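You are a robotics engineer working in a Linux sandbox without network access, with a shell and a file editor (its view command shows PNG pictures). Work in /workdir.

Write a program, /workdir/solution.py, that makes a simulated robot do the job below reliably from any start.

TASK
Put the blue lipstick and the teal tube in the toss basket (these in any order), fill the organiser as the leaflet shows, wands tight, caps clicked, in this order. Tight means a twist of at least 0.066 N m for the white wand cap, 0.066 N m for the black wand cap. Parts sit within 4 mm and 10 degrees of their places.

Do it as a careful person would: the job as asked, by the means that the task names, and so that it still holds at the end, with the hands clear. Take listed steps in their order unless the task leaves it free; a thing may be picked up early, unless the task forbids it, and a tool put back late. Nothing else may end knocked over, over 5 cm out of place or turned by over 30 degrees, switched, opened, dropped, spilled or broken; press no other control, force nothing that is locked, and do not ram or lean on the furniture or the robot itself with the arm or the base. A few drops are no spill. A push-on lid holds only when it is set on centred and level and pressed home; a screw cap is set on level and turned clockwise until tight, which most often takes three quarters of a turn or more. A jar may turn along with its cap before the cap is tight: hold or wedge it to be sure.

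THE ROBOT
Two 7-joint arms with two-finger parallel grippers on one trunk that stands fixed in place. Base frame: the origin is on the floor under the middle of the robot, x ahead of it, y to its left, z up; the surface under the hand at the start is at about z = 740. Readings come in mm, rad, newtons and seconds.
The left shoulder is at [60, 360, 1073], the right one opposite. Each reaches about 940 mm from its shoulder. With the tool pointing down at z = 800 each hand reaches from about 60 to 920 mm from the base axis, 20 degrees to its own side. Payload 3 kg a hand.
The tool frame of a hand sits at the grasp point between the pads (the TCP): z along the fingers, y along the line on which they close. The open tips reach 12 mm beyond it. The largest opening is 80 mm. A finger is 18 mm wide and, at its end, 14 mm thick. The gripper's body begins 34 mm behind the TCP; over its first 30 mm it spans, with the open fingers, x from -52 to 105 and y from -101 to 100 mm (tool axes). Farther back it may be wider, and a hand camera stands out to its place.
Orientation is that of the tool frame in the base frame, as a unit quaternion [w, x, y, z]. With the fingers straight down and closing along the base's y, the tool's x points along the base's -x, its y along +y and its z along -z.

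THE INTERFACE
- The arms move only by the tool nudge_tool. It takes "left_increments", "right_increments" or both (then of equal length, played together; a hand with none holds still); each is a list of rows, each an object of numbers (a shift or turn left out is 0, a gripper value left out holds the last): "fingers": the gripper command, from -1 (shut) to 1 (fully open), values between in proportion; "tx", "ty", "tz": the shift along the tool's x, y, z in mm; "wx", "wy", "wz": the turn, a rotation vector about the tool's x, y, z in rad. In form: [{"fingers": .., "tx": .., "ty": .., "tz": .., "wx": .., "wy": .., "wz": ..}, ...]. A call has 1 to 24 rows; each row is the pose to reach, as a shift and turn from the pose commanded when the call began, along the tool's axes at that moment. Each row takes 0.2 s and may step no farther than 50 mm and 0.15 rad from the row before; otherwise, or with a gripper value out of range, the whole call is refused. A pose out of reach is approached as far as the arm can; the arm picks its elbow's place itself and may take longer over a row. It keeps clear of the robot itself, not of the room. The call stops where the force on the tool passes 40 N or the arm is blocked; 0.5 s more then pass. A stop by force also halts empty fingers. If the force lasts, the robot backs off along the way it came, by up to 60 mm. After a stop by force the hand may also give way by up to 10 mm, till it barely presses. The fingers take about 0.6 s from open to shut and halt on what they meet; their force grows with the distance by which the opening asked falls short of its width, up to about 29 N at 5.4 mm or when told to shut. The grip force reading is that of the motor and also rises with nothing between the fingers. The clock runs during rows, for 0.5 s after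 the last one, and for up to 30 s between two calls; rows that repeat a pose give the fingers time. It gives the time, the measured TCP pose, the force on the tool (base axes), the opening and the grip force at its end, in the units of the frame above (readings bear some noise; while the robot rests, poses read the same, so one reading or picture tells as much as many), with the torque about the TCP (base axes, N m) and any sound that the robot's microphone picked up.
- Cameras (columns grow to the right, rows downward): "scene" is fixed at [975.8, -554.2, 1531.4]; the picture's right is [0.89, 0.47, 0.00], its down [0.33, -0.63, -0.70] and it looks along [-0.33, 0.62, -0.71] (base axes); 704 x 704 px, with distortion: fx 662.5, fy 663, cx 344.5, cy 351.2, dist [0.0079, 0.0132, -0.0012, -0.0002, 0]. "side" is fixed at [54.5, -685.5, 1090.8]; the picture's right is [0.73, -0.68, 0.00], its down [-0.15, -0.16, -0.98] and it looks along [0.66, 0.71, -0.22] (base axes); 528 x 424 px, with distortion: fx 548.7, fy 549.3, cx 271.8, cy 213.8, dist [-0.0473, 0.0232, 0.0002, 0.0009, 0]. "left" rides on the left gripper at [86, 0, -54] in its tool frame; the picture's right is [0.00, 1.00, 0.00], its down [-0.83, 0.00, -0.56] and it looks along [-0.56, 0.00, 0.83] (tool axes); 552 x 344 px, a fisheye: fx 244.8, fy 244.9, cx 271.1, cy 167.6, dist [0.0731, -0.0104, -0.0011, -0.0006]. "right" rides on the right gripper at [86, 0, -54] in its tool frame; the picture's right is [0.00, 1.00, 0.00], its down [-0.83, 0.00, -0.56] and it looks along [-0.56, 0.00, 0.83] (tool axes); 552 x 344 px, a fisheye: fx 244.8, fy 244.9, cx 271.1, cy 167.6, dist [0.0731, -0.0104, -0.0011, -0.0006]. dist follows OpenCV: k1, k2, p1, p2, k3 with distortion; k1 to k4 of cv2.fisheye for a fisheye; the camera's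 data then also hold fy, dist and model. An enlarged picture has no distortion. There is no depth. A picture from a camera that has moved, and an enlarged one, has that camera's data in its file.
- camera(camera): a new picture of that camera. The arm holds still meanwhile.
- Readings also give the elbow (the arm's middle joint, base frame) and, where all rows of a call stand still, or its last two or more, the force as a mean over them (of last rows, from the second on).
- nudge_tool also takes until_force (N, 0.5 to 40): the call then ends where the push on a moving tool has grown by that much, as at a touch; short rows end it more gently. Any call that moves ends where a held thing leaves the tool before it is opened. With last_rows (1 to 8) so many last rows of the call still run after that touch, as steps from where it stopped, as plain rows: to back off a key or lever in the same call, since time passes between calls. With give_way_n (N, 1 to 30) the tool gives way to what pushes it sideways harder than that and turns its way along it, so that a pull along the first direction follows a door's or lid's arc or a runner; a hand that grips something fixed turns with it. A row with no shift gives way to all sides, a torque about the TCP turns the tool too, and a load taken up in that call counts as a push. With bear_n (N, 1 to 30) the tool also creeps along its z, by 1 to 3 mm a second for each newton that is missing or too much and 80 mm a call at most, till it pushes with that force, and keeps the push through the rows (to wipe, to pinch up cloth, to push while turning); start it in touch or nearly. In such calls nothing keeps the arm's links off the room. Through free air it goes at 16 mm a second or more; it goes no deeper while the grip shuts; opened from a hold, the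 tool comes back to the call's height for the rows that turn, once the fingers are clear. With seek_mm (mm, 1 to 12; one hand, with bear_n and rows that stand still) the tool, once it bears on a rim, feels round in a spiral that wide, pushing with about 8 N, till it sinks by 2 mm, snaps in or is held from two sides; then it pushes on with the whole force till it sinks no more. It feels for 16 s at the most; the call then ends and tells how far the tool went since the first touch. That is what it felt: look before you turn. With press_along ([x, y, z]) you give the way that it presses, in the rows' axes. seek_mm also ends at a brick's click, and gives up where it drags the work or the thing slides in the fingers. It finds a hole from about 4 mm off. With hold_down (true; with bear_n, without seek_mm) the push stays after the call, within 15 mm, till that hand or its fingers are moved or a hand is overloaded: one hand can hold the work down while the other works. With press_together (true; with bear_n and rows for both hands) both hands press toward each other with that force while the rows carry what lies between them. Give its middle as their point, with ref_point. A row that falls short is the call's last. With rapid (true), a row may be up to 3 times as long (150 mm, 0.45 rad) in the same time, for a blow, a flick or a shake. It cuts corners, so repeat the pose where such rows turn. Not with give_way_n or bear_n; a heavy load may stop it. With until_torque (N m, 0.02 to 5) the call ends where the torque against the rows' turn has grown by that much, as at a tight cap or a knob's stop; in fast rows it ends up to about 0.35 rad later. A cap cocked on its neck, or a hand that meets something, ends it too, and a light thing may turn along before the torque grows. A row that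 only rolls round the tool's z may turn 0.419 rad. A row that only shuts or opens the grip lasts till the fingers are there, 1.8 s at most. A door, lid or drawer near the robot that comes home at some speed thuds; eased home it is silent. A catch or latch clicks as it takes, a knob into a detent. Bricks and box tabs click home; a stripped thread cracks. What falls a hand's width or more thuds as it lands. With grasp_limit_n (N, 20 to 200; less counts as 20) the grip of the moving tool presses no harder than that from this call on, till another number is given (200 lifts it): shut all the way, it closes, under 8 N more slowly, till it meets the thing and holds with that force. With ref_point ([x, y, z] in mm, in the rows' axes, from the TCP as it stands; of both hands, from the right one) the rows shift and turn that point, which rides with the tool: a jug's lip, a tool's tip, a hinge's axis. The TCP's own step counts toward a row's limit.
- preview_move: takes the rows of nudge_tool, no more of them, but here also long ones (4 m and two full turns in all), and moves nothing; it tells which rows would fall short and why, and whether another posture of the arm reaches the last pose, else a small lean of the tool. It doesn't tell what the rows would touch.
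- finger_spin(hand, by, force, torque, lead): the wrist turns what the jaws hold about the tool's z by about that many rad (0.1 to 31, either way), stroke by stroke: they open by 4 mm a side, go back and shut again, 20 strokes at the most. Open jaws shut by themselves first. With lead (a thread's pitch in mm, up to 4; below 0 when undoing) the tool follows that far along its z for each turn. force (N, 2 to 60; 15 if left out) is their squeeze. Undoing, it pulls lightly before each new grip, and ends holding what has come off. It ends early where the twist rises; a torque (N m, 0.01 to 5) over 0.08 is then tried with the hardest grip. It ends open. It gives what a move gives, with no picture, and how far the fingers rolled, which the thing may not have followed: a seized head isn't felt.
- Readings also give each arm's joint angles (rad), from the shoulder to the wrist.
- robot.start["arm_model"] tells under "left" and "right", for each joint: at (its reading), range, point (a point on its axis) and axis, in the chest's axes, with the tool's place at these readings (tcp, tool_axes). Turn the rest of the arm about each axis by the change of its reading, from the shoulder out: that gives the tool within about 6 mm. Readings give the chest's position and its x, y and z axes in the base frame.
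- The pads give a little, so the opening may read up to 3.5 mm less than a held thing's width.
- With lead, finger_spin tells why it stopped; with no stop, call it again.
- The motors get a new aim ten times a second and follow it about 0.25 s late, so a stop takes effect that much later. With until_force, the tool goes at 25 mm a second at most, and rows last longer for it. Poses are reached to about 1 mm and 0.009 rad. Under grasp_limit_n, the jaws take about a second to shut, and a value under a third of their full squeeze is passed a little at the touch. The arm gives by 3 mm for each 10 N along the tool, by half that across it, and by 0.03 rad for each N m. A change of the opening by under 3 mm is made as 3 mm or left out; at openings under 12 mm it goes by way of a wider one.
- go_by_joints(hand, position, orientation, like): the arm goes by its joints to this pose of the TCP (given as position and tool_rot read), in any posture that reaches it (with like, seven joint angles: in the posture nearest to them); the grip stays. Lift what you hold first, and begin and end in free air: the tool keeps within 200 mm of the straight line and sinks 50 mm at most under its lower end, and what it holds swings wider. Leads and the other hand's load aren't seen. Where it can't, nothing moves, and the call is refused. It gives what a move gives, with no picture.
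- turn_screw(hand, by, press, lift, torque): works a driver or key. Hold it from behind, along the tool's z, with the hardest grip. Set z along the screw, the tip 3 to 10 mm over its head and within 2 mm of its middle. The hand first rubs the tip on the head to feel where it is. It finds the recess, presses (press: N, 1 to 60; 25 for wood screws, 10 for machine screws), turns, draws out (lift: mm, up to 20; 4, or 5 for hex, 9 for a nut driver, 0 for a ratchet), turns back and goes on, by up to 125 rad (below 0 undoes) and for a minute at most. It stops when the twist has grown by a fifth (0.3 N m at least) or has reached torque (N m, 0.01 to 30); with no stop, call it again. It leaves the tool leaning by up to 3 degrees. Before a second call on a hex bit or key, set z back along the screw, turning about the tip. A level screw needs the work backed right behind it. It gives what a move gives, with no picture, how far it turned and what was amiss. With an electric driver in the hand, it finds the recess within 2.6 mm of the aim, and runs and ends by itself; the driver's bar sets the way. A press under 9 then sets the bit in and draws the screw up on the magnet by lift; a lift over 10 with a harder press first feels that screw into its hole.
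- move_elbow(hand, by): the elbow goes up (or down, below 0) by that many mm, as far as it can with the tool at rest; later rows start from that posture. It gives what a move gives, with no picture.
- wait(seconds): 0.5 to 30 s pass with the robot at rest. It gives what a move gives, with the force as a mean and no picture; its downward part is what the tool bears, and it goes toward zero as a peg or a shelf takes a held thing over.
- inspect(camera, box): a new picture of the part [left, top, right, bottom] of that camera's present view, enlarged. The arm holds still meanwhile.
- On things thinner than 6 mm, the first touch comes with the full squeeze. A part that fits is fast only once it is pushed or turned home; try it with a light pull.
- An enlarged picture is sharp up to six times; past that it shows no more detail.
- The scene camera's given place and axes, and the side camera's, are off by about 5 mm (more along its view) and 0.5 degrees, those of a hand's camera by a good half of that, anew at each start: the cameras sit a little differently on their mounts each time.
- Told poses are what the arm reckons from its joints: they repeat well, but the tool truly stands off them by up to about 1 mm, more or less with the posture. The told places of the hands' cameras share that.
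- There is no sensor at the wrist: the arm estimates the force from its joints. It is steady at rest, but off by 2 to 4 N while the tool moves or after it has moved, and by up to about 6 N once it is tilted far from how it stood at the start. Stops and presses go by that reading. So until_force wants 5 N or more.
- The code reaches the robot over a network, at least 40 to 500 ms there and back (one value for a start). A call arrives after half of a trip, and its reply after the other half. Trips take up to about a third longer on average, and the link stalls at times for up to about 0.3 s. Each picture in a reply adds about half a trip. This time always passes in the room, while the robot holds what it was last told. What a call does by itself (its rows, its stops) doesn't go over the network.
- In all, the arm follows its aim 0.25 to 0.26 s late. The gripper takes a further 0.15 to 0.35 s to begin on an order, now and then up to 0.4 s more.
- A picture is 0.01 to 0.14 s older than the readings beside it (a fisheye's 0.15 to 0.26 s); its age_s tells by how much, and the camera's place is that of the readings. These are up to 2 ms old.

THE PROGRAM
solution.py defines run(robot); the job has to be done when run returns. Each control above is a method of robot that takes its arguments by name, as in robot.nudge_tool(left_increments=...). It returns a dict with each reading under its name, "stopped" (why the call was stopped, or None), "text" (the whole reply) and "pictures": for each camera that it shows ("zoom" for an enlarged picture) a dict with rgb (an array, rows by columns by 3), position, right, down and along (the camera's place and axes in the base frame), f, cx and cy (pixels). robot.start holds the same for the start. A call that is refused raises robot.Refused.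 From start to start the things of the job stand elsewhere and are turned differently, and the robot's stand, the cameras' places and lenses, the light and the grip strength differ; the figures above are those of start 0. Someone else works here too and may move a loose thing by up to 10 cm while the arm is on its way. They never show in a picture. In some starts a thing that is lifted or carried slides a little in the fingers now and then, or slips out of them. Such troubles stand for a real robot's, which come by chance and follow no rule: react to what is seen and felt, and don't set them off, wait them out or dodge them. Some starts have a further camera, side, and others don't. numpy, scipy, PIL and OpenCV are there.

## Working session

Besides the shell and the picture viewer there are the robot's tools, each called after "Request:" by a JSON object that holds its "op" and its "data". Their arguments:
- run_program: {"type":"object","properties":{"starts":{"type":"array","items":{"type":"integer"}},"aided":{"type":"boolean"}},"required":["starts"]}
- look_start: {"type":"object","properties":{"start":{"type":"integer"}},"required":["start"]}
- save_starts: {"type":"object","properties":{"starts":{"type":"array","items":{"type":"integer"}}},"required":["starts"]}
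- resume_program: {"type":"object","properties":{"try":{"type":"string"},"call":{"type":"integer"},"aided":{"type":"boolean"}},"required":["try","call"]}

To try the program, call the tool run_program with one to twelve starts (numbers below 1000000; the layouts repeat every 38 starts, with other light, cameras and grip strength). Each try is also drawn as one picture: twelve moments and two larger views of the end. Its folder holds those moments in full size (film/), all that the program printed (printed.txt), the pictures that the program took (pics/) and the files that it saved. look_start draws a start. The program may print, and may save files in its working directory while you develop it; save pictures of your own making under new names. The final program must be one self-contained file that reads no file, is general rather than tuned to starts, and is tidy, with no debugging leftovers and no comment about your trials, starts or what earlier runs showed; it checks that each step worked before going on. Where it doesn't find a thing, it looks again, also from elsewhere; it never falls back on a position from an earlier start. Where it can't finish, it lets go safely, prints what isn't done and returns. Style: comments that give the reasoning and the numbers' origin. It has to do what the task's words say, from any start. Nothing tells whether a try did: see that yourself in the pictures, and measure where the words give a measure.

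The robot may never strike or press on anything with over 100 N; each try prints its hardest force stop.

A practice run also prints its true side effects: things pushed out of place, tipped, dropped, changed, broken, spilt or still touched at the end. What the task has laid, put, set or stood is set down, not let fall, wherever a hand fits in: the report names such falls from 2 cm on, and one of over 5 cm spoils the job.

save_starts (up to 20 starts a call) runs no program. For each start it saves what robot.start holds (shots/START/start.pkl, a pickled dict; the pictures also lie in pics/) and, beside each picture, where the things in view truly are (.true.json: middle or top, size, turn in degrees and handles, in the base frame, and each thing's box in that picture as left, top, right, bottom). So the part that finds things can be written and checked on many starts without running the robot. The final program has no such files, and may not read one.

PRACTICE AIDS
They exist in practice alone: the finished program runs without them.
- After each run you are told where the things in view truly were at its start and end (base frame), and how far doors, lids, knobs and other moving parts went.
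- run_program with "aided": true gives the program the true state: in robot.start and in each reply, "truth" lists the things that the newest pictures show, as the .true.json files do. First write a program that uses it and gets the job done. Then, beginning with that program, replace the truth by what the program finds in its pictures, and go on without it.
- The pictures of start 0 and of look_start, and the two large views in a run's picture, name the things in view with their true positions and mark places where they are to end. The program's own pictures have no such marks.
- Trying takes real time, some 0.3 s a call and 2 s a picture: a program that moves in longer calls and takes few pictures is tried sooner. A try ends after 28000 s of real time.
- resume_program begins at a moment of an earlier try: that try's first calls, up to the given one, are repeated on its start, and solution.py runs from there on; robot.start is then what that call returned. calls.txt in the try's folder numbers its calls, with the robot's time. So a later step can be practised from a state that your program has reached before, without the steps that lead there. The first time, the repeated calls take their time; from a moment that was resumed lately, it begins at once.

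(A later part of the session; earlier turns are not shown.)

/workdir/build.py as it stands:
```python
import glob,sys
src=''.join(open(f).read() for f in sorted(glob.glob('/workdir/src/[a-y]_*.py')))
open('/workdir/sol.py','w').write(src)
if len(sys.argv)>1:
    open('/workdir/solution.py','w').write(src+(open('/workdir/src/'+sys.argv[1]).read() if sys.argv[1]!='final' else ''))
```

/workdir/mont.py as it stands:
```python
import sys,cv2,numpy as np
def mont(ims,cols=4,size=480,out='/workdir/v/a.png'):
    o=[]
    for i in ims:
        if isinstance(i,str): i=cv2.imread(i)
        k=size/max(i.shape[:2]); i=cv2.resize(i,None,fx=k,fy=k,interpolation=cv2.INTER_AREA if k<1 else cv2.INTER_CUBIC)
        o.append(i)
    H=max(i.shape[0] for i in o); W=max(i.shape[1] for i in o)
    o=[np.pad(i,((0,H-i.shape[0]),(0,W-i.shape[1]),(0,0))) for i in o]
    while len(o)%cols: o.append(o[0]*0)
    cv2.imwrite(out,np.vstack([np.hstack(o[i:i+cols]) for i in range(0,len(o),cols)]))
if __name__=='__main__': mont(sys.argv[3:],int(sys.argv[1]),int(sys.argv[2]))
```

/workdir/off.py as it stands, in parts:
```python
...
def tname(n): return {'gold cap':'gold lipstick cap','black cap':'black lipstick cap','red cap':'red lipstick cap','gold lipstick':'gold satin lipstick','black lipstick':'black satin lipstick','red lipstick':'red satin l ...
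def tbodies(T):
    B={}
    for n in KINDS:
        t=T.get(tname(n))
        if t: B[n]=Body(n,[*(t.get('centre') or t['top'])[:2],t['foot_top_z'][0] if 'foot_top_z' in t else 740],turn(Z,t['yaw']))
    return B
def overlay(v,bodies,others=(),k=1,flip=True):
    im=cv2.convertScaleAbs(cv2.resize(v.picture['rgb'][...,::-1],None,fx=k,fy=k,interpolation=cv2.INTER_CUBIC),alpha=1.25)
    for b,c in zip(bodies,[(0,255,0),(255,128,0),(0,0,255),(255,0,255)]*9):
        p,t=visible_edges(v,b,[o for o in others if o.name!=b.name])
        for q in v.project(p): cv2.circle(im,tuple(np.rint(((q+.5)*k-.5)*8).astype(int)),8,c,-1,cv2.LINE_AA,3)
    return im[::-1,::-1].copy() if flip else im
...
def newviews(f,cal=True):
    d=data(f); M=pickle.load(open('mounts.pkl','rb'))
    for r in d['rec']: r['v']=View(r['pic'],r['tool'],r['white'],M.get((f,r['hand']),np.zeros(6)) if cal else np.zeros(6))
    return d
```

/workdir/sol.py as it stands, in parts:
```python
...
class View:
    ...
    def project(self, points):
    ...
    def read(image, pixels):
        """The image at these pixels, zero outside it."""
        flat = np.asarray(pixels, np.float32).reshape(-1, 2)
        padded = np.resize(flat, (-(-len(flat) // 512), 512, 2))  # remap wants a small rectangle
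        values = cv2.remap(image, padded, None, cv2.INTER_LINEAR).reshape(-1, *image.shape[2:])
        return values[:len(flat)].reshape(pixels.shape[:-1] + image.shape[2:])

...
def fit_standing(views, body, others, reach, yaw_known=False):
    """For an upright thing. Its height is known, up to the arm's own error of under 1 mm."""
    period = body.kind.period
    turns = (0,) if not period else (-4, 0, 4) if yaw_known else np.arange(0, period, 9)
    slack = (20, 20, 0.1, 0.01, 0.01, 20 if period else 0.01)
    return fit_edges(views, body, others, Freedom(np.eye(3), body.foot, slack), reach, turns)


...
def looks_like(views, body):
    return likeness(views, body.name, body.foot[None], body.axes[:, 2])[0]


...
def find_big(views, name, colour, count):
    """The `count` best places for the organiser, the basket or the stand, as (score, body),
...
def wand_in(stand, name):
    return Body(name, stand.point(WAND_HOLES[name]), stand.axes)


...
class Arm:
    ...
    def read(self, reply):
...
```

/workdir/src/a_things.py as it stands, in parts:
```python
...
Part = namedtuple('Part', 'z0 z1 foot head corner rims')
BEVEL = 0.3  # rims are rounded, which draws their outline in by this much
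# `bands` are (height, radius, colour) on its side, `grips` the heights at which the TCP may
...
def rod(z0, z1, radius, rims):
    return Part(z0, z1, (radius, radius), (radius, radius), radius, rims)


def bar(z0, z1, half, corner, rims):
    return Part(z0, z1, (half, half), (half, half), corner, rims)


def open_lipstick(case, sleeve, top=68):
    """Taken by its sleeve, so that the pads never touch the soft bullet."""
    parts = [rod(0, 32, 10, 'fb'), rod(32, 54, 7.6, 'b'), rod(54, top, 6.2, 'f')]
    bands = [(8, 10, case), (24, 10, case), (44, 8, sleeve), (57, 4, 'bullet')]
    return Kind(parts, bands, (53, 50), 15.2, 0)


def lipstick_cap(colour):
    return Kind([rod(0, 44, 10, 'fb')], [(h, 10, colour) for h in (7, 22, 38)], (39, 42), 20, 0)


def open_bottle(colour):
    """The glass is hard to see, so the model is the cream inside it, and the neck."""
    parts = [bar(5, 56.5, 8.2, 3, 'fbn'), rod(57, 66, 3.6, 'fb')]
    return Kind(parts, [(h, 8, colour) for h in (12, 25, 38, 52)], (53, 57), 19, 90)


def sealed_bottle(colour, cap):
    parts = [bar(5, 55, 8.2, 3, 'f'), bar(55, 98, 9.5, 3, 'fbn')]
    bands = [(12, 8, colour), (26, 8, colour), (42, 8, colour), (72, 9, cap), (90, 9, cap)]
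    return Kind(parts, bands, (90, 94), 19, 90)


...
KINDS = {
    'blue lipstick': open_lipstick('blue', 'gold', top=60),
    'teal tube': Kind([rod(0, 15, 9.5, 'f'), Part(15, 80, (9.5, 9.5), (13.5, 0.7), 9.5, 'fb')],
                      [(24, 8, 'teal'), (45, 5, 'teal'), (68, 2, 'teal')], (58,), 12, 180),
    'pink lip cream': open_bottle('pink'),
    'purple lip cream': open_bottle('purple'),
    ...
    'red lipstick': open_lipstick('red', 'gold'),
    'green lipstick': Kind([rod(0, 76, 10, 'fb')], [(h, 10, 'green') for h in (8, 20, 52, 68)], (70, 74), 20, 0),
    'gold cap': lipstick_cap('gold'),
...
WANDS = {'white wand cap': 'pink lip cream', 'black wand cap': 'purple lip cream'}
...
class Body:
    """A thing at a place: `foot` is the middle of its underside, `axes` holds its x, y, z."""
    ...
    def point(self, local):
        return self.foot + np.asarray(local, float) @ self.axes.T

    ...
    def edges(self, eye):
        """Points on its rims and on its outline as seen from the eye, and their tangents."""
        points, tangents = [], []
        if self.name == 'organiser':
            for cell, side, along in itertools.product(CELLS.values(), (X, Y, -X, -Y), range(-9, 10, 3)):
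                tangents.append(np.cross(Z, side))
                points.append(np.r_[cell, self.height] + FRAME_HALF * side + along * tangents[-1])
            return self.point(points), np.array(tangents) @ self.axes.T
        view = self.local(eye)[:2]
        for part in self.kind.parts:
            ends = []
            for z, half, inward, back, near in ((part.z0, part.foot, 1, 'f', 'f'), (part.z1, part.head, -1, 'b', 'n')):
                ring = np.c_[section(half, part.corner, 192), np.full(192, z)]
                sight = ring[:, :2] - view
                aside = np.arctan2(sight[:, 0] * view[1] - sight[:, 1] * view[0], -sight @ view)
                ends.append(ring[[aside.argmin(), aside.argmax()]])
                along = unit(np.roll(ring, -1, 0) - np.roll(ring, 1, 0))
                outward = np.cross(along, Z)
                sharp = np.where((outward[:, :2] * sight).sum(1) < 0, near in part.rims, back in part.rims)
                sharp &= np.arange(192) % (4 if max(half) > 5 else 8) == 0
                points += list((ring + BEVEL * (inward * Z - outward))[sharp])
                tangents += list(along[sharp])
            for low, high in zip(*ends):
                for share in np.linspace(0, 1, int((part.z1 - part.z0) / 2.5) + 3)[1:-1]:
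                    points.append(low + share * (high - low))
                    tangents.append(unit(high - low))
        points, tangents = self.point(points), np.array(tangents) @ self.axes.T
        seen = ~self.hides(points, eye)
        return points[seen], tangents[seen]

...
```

```bash
cd /workdir; export OMP_NUM_THREADS=1; python - <<'E'
s=open('src/a_things.py').read()
s=s.replace("for z, half, inward, back, near in ((part.z0, part.foot, 1, 'f', 'f'), (part.z1, part.head, -1, 'b', 'n')):","for z, half, bevel, back, near in ((part.z0, part.foot, 0, 'f', 'f'), (part.z1, part.head, BEVEL, 'b', 'n')):")
s=s.replace("ring + BEVEL * (inward * Z - outward)","ring - bevel * (Z + outward)").replace("# rims are rounded,","# upper rims are rounded,")
s=s.replace("[rod(0, 32, 10, 'fb'), rod(32, 54, 7.6, 'b'), rod(54, top, 6.2, 'f')]","[rod(0.6, 32, 9.9, 'fb'), rod(32, 54, 7.6, 'b'), rod(54, top, 6.1, 'f')]")
s=s.replace("rod(0, 44, 10, 'fb')","rod(0, 44, 9.9, 'fb')").replace("rod(0, 76, 10, 'fb')","rod(0, 76, 9.9, 'fb')")
s=s.replace("[bar(5, 56.5, 8.2, 3, 'fbn'), rod(57, 66, 3.6, 'fb')]","[bar(6, 57, 8.2, 2.5, 'fbn'), rod(57, 66, 3.8, 'fb')]")
s=s.replace("[bar(5, 55, 8.2, 3, 'f'), bar(55, 98, 9.5, 3, 'fbn')]","[bar(6, 56.5, 8.2, 2.5, 'f'), bar(56.5, 98, 9.5, 3, 'fbn')]")
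s=s.replace("[rod(0, 15, 9.5, 'f'), Part(15, 80, (9.5, 9.5), (13.5, 0.7), 9.5, 'fb')]","[rod(0, 18, 9.5, 'f'), Part(18, 82, (9, 9), (13.3, 0.7), 9, 'fb')]")
open('src/a_things.py','w').write(s)
E
python build.py
cat > t10.py <<'E'
from off import *
inv={tname(n):n for n in KINDS}; ims=[]
for f in sorted(glob.glob('runs/013*')):
    d=newviews(f); B=tbodies(d['T']); C=[r for r in d['rec'] if r['kind']=='close']
    for i in range(0,len(C),3):
        n=inv[C[i]['name']]; V=[r['v'] for r in C[i:i+3]]; O=[o for o in B.values() if o.name!='basket']
        if n not in('pink lip cream','purple lip cream'): continue
        b=fit_standing(V,B[n],O,4,True).body; b=Body(n,b.foot,B[n].axes)
        for v in V[1:2]:
            c=v.project(b.point((0,0,57))); im=overlay(v,[b],k=2,flip=False); c=(c*2).astype(int)
            ims.append(im[max(c[1]-220,0):c[1]+220,c[0]-220:c[0]+220][::-1,::-1])
mont(ims[:8],4,400)
E
python t10.py
```

```text
(no output)
```

View /workdir/v/a.png

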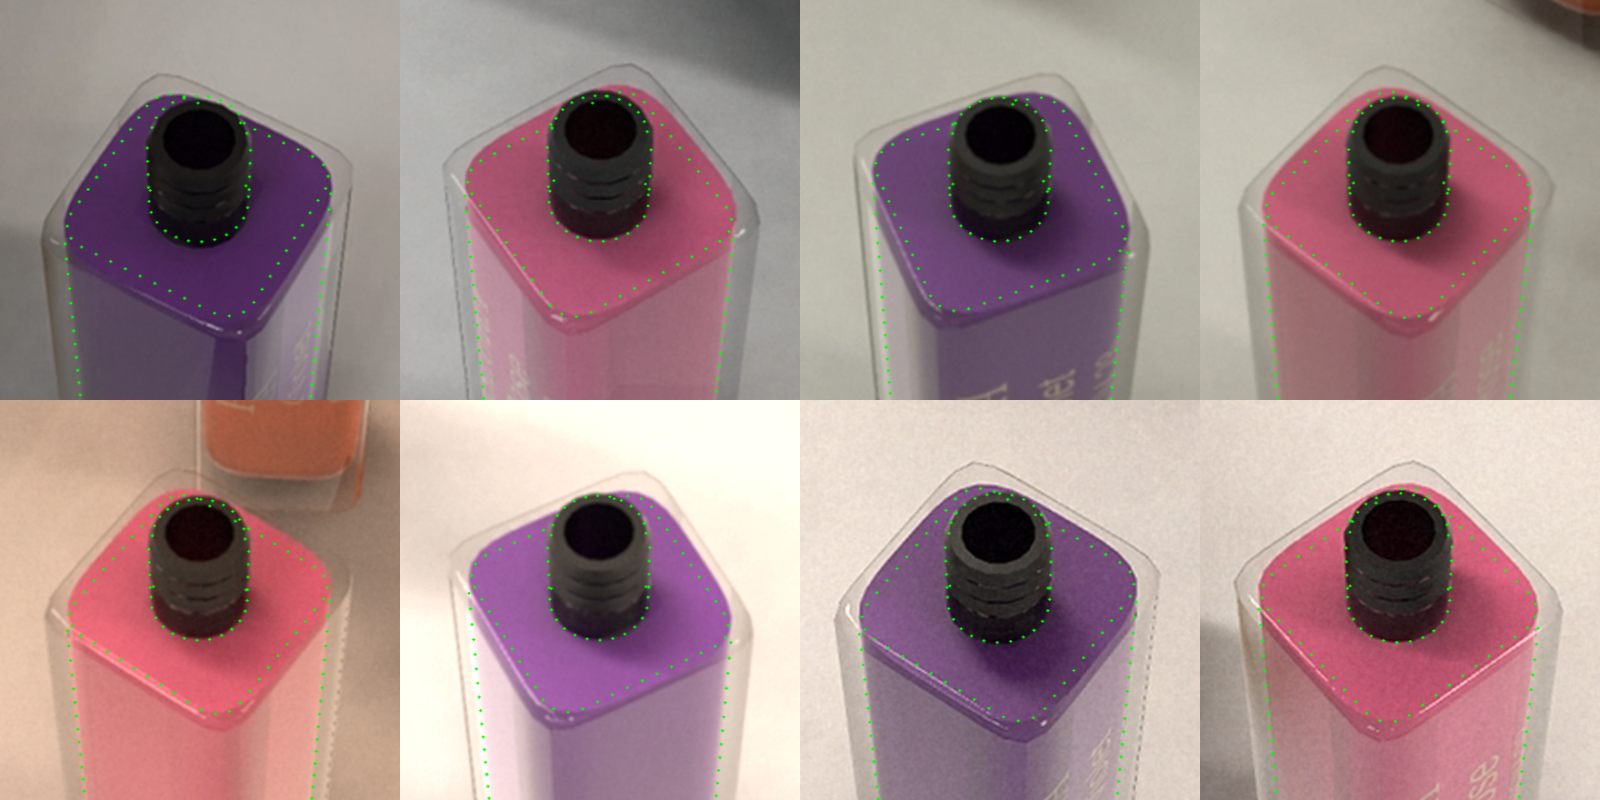

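```bash
cd /workdir; export OMP_NUM_THREADS=1; python - <<'E'
s=open('src/a_things.py').read()
s=s.replace("[bar(6, 57, 8.2, 2.5, 'fbn'), rod(57, 66, 3.8, 'fb')]","[bar(6, 58, 8.3, 2.7, 'fb'), bar(57.2, 58, 9.7, 2.5, 'bn'), rod(57, 66, 3.8, 'fb')]")
s=s.replace("so the model is the cream inside it, and the neck.","so the model is the cream inside it, the shoulder and the neck.")
open('src/a_things.py','w').write(s)
E
python build.py; python t8.py | head -14
cat > t11.py <<'E'
from off import *
ims=[]
for f in sorted(glob.glob('runs/013*'))[:6]:
    d=newviews(f); B=tbodies(d['T']); V=[r['v'] for r in d['rec'] if r['kind']=='survey']
    w=B['white wand cap']; st=Body('stand',w.point((22.5,0,-12)),w.axes)
    print(f[-2:],'true',st.foot,[round(looks_like(V,wand_in(st,n)),2) for n in WANDS],[(round(float(s),2),b.foot[:2].tolist(),round(b.yaw)) for s,b in find_big(V,'stand','wood',4)])
    v=min(V,key=lambda v:np.linalg.norm(v.eye-st.foot-[-150,0,300])); c=v.project(st.point((0,0,50))).astype(int)*4
    im=overlay(v,[st]+[wand_in(st,n) for n in WANDS],[st],4,False); ims.append(im[max(c[1]-200,0):c[1]+200,c[0]-200:c[0]+200][::-1,::-1])
mont(ims,3,400)
E
python t11.py
```

```text
green lipstick    12 mean [ 0.17  0.08 -0.  ] sd [0.24 0.16 0.  ] q 0.87 0.89 like 0.44 0.55
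red cap           18 mean [-0.    0.03 -0.  ] sd [0.22 0.19 0.  ] q 0.85 0.87 like 0.47 0.64
gold lipstick     15 mean [0.07 0.02 0.  ] sd [0.28 0.22 0.  ] q 0.83 0.87 like 0.41 0.67
white wand cap    6 mean [-0.27 -0.06 -0.27] sd [0.33 0.43 0.37] q 0.7 0.75 like 0.21 0.57
orange lip cream  18 mean [ 0.   -0.05 -0.11] sd [0.36 0.32 1.07] q 0.69 0.77 like 0.1 0.34
purple lip cream  15 mean [ 0.08  0.02 -0.3 ] sd [0.22 0.23 1.41] q 0.63 0.69 like 0.07 0.26
black lipstick    12 mean [0.01 0.03 0.  ] sd [0.26 0.12 0.  ] q 0.79 0.84 like 0.38 0.54
black cap         9 mean [0.01 0.16 0.  ] sd [0.13 0.1  0.  ] q 0.75 0.81 like 0.24 0.47
blue lipstick     9 mean [0.2  0.03 0.  ] sd [0.27 0.14 0.  ] q 0.81 0.86 like 0.32 0.57
brown lip cream   18 mean [ 0.13  0.06 -0.33] sd [0.28 0.26 2.18] q 0.52 0.67 like 0.0 0.22
red lipstick      9 mean [ 0.25 -0.04  0.  ] sd [0.25 0.17 0.  ] q 0.82 0.87 like 0.01 0.43
gold cap          6 mean [0.12 0.01 0.  ] sd [0.2  0.11 0.  ] q 0.85 0.86 like 0.63 0.7
pink lip cream    12 mean [0.17 0.06 0.46] sd [0.25 0.18 1.48] q 0.71 0.75 like 0.0 0.28
teal tube         12 mean [0.43 0.07 0.06] sd [0.39 0.23 1.74] q 0.48 0.6 like 0.27 0.66
41 true [ 698.82 -215.47  740.  ] [np.float64(0.78), np.float64(0.25)] [(0.5, [914.0, -602.0], 175), (0.43, [539.0, -605.0], 0), (0.4, [560.0, -539.0], 105), (0.4, [401.0, -539.0], 85)]
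43 true [ 751.09 -181.16  740.  ] [np.float64(0.57), np.float64(0.24)] [(0.33, [956.0, -602.0], 5), (0.32, [749.0, -179.0], 80), (0.27, [611.0, -578.0], 90), (0.25, [560.0, -578.0], 90)]
45 true [816.39 -41.5  740.  ] [np.float64(0.33), np.float64(0.18)] [(0.27, [794.0, 763.0], 85), (0.24, [788.0, 652.0], 100), (0.2, [788.0, 712.0], 90), (0.19, [803.0, 604.0], 125)]
47 true [ 713.39 -144.5   740.  ] [np.float64(0.61), np.float64(0.25)] [(0.32, [548.0, -605.0], 0), (0.31, [920.0, -599.0], 175), (0.27, [710.0, -146.0], 95), (0.26, [914.0, -518.0], 175)]
54 true [851.96 -74.41 740.  ] [np.float64(0.76), np.float64(0.64)] [(0.38, [443.0, -584.0], 90), (0.38, [713.0, -605.0], 0), (0.37, [560.0, -605.0], 0), (0.36, [821.0, -74.0], 95)]
57 true [ 768.52 -101.22  740.  ] [np.float64(0.59), np.float64(0.25)] [(0.4, [563.0, -587.0], 110), (0.39, [455.0, -605.0], 0), (0.36, [962.0, -593.0], 145), (0.35, [425.0, -476.0], 0)]
```

View /workdir/v/a.png

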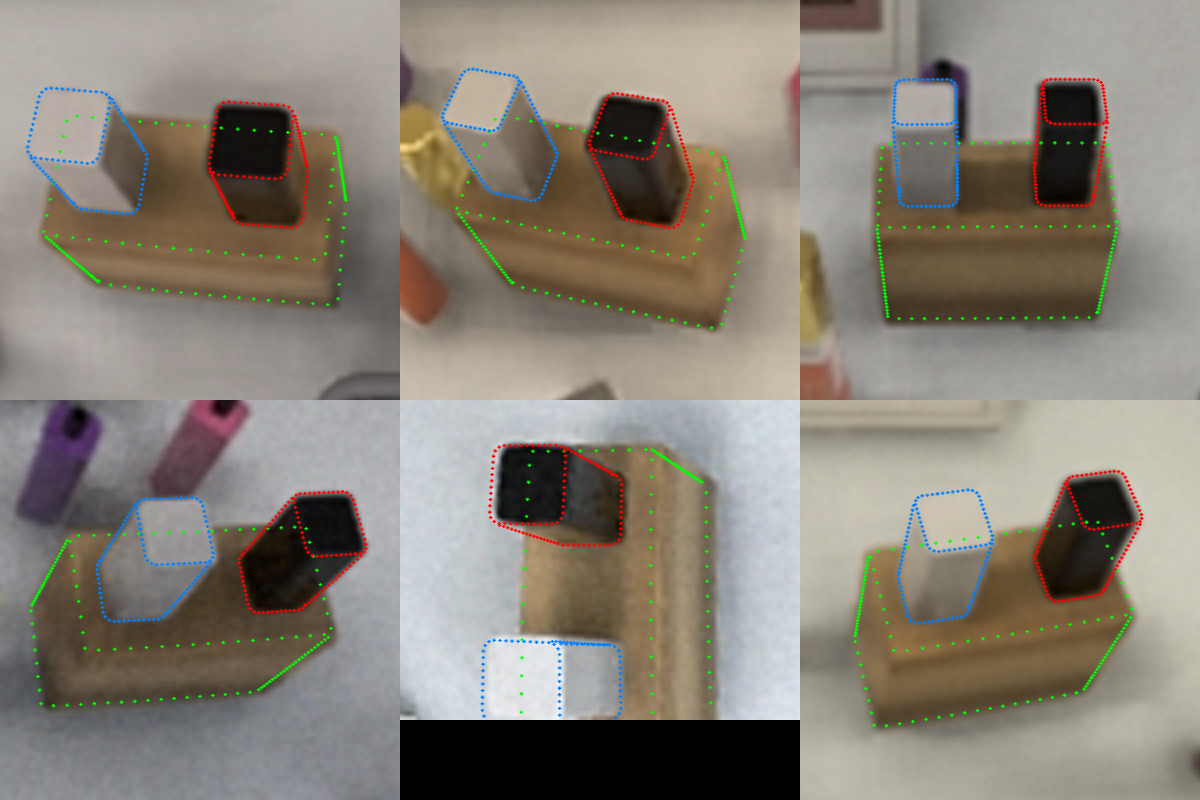

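```bash
cd /workdir && ls && wc -l src/* && cat src/a_things.py
```

```text
__pycache__
build.py
dev.py
lib0.py
mont.py
mounts.pkl
off.py
pics
runs
shots
sol.py
solution.py
src
start0
summ.py
t1.py
t10.py
t11.py
t2.py
t3.py
t4.py
t5.py
t6.py
t7.py
t8.py
t9.py
t_cal.py
t_cal2.py
t_col.py
v
  244 src/a_things.py
  212 src/b_see.py
  220 src/c_find.py
  123 src/d_arm.py
   34 src/z_collect.py
  833 total
"""Sort the lip cosmetics: toss two, and fill the organiser as its leaflet shows.

The hand cameras do all the seeing. A survey finds the things by their colours, and the gold
frames of the organiser calibrate the cameras' mounts. Before every grip and every insertion
the edges of a solid model are fitted to a close picture. A planner picks the hand, its yaw and
its tilt by reach and clearance. Things are lowered by touch, and each step is checked.

Lengths are mm and angles degrees unless said otherwise; positions are in the base frame.
"""
import itertools
import math
from collections import namedtuple

import cv2
import numpy as np
from scipy.optimize import least_squares
from scipy.spatial.transform import Rotation

TABLE = 740.0
X, Y, Z = np.eye(3)
HANDS = ('left', 'right')


class Trouble(Exception):
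    """A step did not work; the text says what was seen or felt."""


def turn(axis, degrees):
    return Rotation.from_rotvec(np.asarray(axis) * math.radians(degrees)).as_matrix()


def unit(v):
    return v / (np.linalg.norm(v, axis=-1, keepdims=True) + 1e-9)


def wrap(angle, period=360):
    return (angle + period / 2) % period - period / 2


def bearing(v):
    return math.degrees(math.atan2(v[1], v[0]))


def table_grid(xs, ys, height=0.0):
    x, y = np.meshgrid(xs, ys, indexing='ij')
    return np.stack([x, y, np.full(x.shape, TABLE + height)], -1)


# ----------------------------------------------------------------------------- the things
# A thing is a stack of parts along its own z. A part runs from height z0 to z1; its section
# is a rounded rectangle with the half sizes `foot` at z0 and `head` at z1. `rims` names the
# rims that make a sharp edge in a picture: 'f' the foot, 'b' and 'n' the back and the near half
# of the head. All sizes were measured in close pictures.
Part = namedtuple('Part', 'z0 z1 foot head corner rims')
BEVEL = 0.3  # upper rims are rounded, which draws their outline in by this much
# `bands` are (height, radius, colour) on its side, `grips` the heights at which the TCP may
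# take it, `width` what the pads meet there, `period` the turn after which it looks the same.
Kind = namedtuple('Kind', 'parts bands grips width period')


def rod(z0, z1, radius, rims):
    return Part(z0, z1, (radius, radius), (radius, radius), radius, rims)


def bar(z0, z1, half, corner, rims):
    return Part(z0, z1, (half, half), (half, half), corner, rims)


def open_lipstick(case, sleeve, top=68):
    """Taken by its sleeve, so that the pads never touch the soft bullet."""
    parts = [rod(0.6, 32, 9.9, 'fb'), rod(32, 54, 7.6, 'b'), rod(54, top, 6.1, 'f')]
    bands = [(8, 10, case), (24, 10, case), (44, 8, sleeve), (57, 4, 'bullet')]
    return Kind(parts, bands, (53, 50), 15.2, 0)


def lipstick_cap(colour):
    return Kind([rod(0, 44, 9.9, 'fb')], [(h, 10, colour) for h in (7, 22, 38)], (39, 42), 20, 0)


def open_bottle(colour):
    """The glass is hard to see, so the model is the cream inside it, the shoulder and the neck."""
    parts = [bar(6, 58, 8.3, 2.7, 'fb'), bar(57.2, 58, 9.7, 2.5, 'bn'), rod(57, 66, 3.8, 'fb')]
    return Kind(parts, [(h, 8, colour) for h in (12, 25, 38, 52)], (53, 57), 19, 90)


def sealed_bottle(colour, cap):
    parts = [bar(6, 56.5, 8.2, 2.5, 'f'), bar(56.5, 98, 9.5, 3, 'fbn')]
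    bands = [(12, 8, colour), (26, 8, colour), (42, 8, colour), (72, 9, cap), (90, 9, cap)]
    return Kind(parts, bands, (90, 94), 19, 90)


def wand(colour):
    parts = [rod(0, 12, 1.8, 'f'), rod(12, 46, 1.25, ''), bar(46, 86, 9.5, 3, 'fbn')]
    return Kind(parts, [(54, 9, colour), (66, 9, colour), (79, 9, colour)], (80, 83), 19, 90)


KINDS = {
    'blue lipstick': open_lipstick('blue', 'gold', top=60),
    'teal tube': Kind([rod(0, 18, 9.5, 'f'), Part(18, 82, (9, 9), (13.3, 0.7), 9, 'fb')],
                      [(24, 8, 'teal'), (45, 5, 'teal'), (68, 2, 'teal')], (58,), 12, 180),
    'pink lip cream': open_bottle('pink'),
    'purple lip cream': open_bottle('purple'),
    'orange lip cream': sealed_bottle('orange', 'gold'),
    'brown lip cream': sealed_bottle('brown', 'silver'),
    'white wand cap': wand('white'),
    'black wand cap': wand('black'),
    'gold lipstick': open_lipstick('gold', 'silver'),
    'black lipstick': open_lipstick('black', 'gold'),
    'red lipstick': open_lipstick('red', 'gold'),
    'green lipstick': Kind([rod(0, 76, 9.9, 'fb')], [(h, 10, 'green') for h in (8, 20, 52, 68)], (70, 74), 20, 0),
    'gold cap': lipstick_cap('gold'),
    'black cap': lipstick_cap('black'),
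    'red cap': lipstick_cap('red'),
    'organiser': Kind([Part(0, 30, (90, 50), (90, 50), 2, '')], [], (), 0, 360),
    'basket': Kind([Part(0, 54, (56, 33), (66, 42.5), 13, 'fbn')], [], (), 0, 180),
    'stand': Kind([Part(0, 58, (39, 18), (39, 18), 1, 'fbn')], [], (), 0, 360),
}

# The leaflet, read from the organiser's front (the side marked KEEP, its -y): the cell of each
# thing in the organiser's frame, and what goes on what.
CELLS = {'pink lip cream': (-60, 26), 'orange lip cream': (-20, 26),
         'purple lip cream': (20, 26), 'brown lip cream': (60, 26),
         'gold lipstick': (-60, -20), 'black lipstick': (-20, -20),
         'red lipstick': (20, -20), 'green lipstick': (60, -20)}
WANDS = {'white wand cap': 'pink lip cream', 'black wand cap': 'purple lip cream'}
CAPS = {'gold cap': 'gold lipstick', 'black cap': 'black lipstick', 'red cap': 'red lipstick'}
TOSS = ('blue lipstick', 'teal tube')
LOOSE = (*TOSS, *CELLS, *CAPS)
CELL_FLOOR = 10.0    # above the organiser's underside
FRAME_HALF = 13.6    # from a cell's middle to the middle of the 2 mm gold line round it
WAND_HOLES = {'white wand cap': (-22.5, 0, 12), 'black wand cap': (22.5, 0, 12)}  # tips in the stand


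def section(half, corner, count):
    """Evenly spaced points round a rounded rectangle."""
    corner = min(corner, *half)
    angles = (np.arange(65) + 0.5) * math.pi / 32
    ring = np.stack([np.cos(angles), np.sin(angles)], 1)
    ring = np.sign(ring) * (np.array(half) - corner) + corner * ring
    run = np.r_[0, np.cumsum(np.linalg.norm(np.diff(ring, axis=0), axis=1))]
    at = np.arange(count) * run[-1] / count
    return np.stack([np.interp(at, run, ring[:, 0]), np.interp(at, run, ring[:, 1])], 1)


class Body:
    """A thing at a place: `foot` is the middle of its underside, `axes` holds its x, y, z."""

    def __init__(self, name, foot, axes=np.eye(3)):
        self.name, self.kind = name, KINDS[name]
        self.foot, self.axes = np.array(foot, float), np.array(axes, float)
        self.height = self.kind.parts[-1].z1
        self.yaw = bearing(self.axes[:, 0])
        self.lean = math.degrees(math.acos(np.clip(self.axes[2, 2], -1, 1)))

    def point(self, local):
        return self.foot + np.asarray(local, float) @ self.axes.T

    def local(self, points):
        return (np.asarray(points, float) - self.foot) @ self.axes

    def moved(self, shift=np.zeros(3), rotation=np.eye(3), pivot=None):
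        pivot = self.foot if pivot is None else pivot
        return Body(self.name, pivot + rotation @ (self.foot - pivot) + shift, rotation @ self.axes)

    def distance(self, points):
        """From its surface, below zero inside."""
        p = self.local(points)
        nearest = np.inf
        for part in self.kind.parts:
            share = np.clip((p[..., 2:] - part.z0) / (part.z1 - part.z0), 0, 1)
            half = np.array(part.foot) * (1 - share) + np.array(part.head) * share
            corner = np.minimum(part.corner, half.min(-1))
            q = np.abs(p[..., :2]) - half + corner[..., None]
            side = np.linalg.norm(np.maximum(q, 0), axis=-1) + np.minimum(q.max(-1), 0) - corner
            end = np.maximum(part.z0 - p[..., 2], p[..., 2] - part.z1)
            outside = np.hypot(np.maximum(side, 0), np.maximum(end, 0))
            nearest = np.minimum(nearest, outside + np.minimum(np.maximum(side, end), 0))
        return nearest

    def hides(self, points, eye):
        """Which of the points it hides from the eye: each ray is walked where it passes near."""
        size = math.hypot(self.height / 2, max(math.hypot(*p.head) for p in self.kind.parts))
        rays, middle = unit(eye - points), self.point((0, 0, self.height / 2))
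        along = ((middle - points) * rays).sum(1)
        near = np.linalg.norm(points + along[:, None] * rays - middle, axis=1) < size
        steps = np.maximum(along[near, None] + np.linspace(-size, size, 60), 1.0)
        hidden = np.zeros(len(points), bool)
        hidden[near] = (self.distance(points[near, None] + steps[..., None] * rays[near, None]) < -0.45).any(1)
        return hidden

    def edges(self, eye):
        """Points on its rims and on its outline as seen from the eye, and their tangents."""
        points, tangents = [], []
        if self.name == 'organiser':
            for cell, side, along in itertools.product(CELLS.values(), (X, Y, -X, -Y), range(-9, 10, 3)):
                tangents.append(np.cross(Z, side))
                points.append(np.r_[cell, self.height] + FRAME_HALF * side + along * tangents[-1])
            return self.point(points), np.array(tangents) @ self.axes.T
        view = self.local(eye)[:2]
        for part in self.kind.parts:
            ends = []
            for z, half, bevel, back, near in ((part.z0, part.foot, 0, 'f', 'f'), (part.z1, part.head, BEVEL, 'b', 'n')):
                ring = np.c_[section(half, part.corner, 192), np.full(192, z)]
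                sight = ring[:, :2] - view
                aside = np.arctan2(sight[:, 0] * view[1] - sight[:, 1] * view[0], -sight @ view)
                ends.append(ring[[aside.argmin(), aside.argmax()]])
                along = unit(np.roll(ring, -1, 0) - np.roll(ring, 1, 0))
                outward = np.cross(along, Z)
                sharp = np.where((outward[:, :2] * sight).sum(1) < 0, near in part.rims, back in part.rims)
                sharp &= np.arange(192) % (4 if max(half) > 5 else 8) == 0
                points += list((ring - bevel * (Z + outward))[sharp])
                tangents += list(along[sharp])
            for low, high in zip(*ends):
                for share in np.linspace(0, 1, int((part.z1 - part.z0) / 2.5) + 3)[1:-1]:
                    points.append(low + share * (high - low))
                    tangents.append(unit(high - low))
        points, tangents = self.point(points), np.array(tangents) @ self.axes.T
        seen = ~self.hides(points, eye)
        return points[seen], tangents[seen]

    def skin(self):
        """Points on its surface, some 5 mm apart, for clearance checks. Bottles get their glass."""
        points = []
        for part in self.kind.parts:
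            for share in np.linspace(0, 1, int((part.z1 - part.z0) / 8) + 2):
                half = np.array(part.foot) * (1 - share) + np.array(part.head) * share
                half = np.maximum(half, 9.5) if 'cream' in self.name and half[0] > 5 else half
                ring = section(half, part.corner, max(12, int(half.sum() * 0.8)))
                points += [(*p, part.z0 + share * (part.z1 - part.z0)) for p in ring]
        return self.point(points)


def hand_boxes(gap):
    """The hand as boxes (low corner, high corner) in tool axes: the sizes given for it, made
    finer from pictures of one hand taken by the other. The first six are the fingers."""
    finger = [((-9, 0, -5), (9, 14, 12)), ((-10, 0, -14), (10, 20, -5)), ((-11, 0, -34), (11, 27, -14))]
    boxes = [np.array(box) + Y * gap / 2 for box in finger]
    boxes += [np.sort(box * (1, -1, 1), axis=0) for box in boxes]
    boxes += [((-21, -101, -50), (21, 101, -34)), ((-26, -101, -75), (26, 101, -50)),
              ((-33, -101, -105), (33, 101, -75)),                                   # body
              ((-52, -25, -80), (-20, 25, -41)),                                     # box on its back
              ((76, -17, -85), (106, 17, -47)), ((20, -13, -102), (90, 13, -66)),    # camera, stalk
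              ((-62, -62, -280), (62, 62, -100))]                                    # wrist
    return np.array(boxes, float)
```

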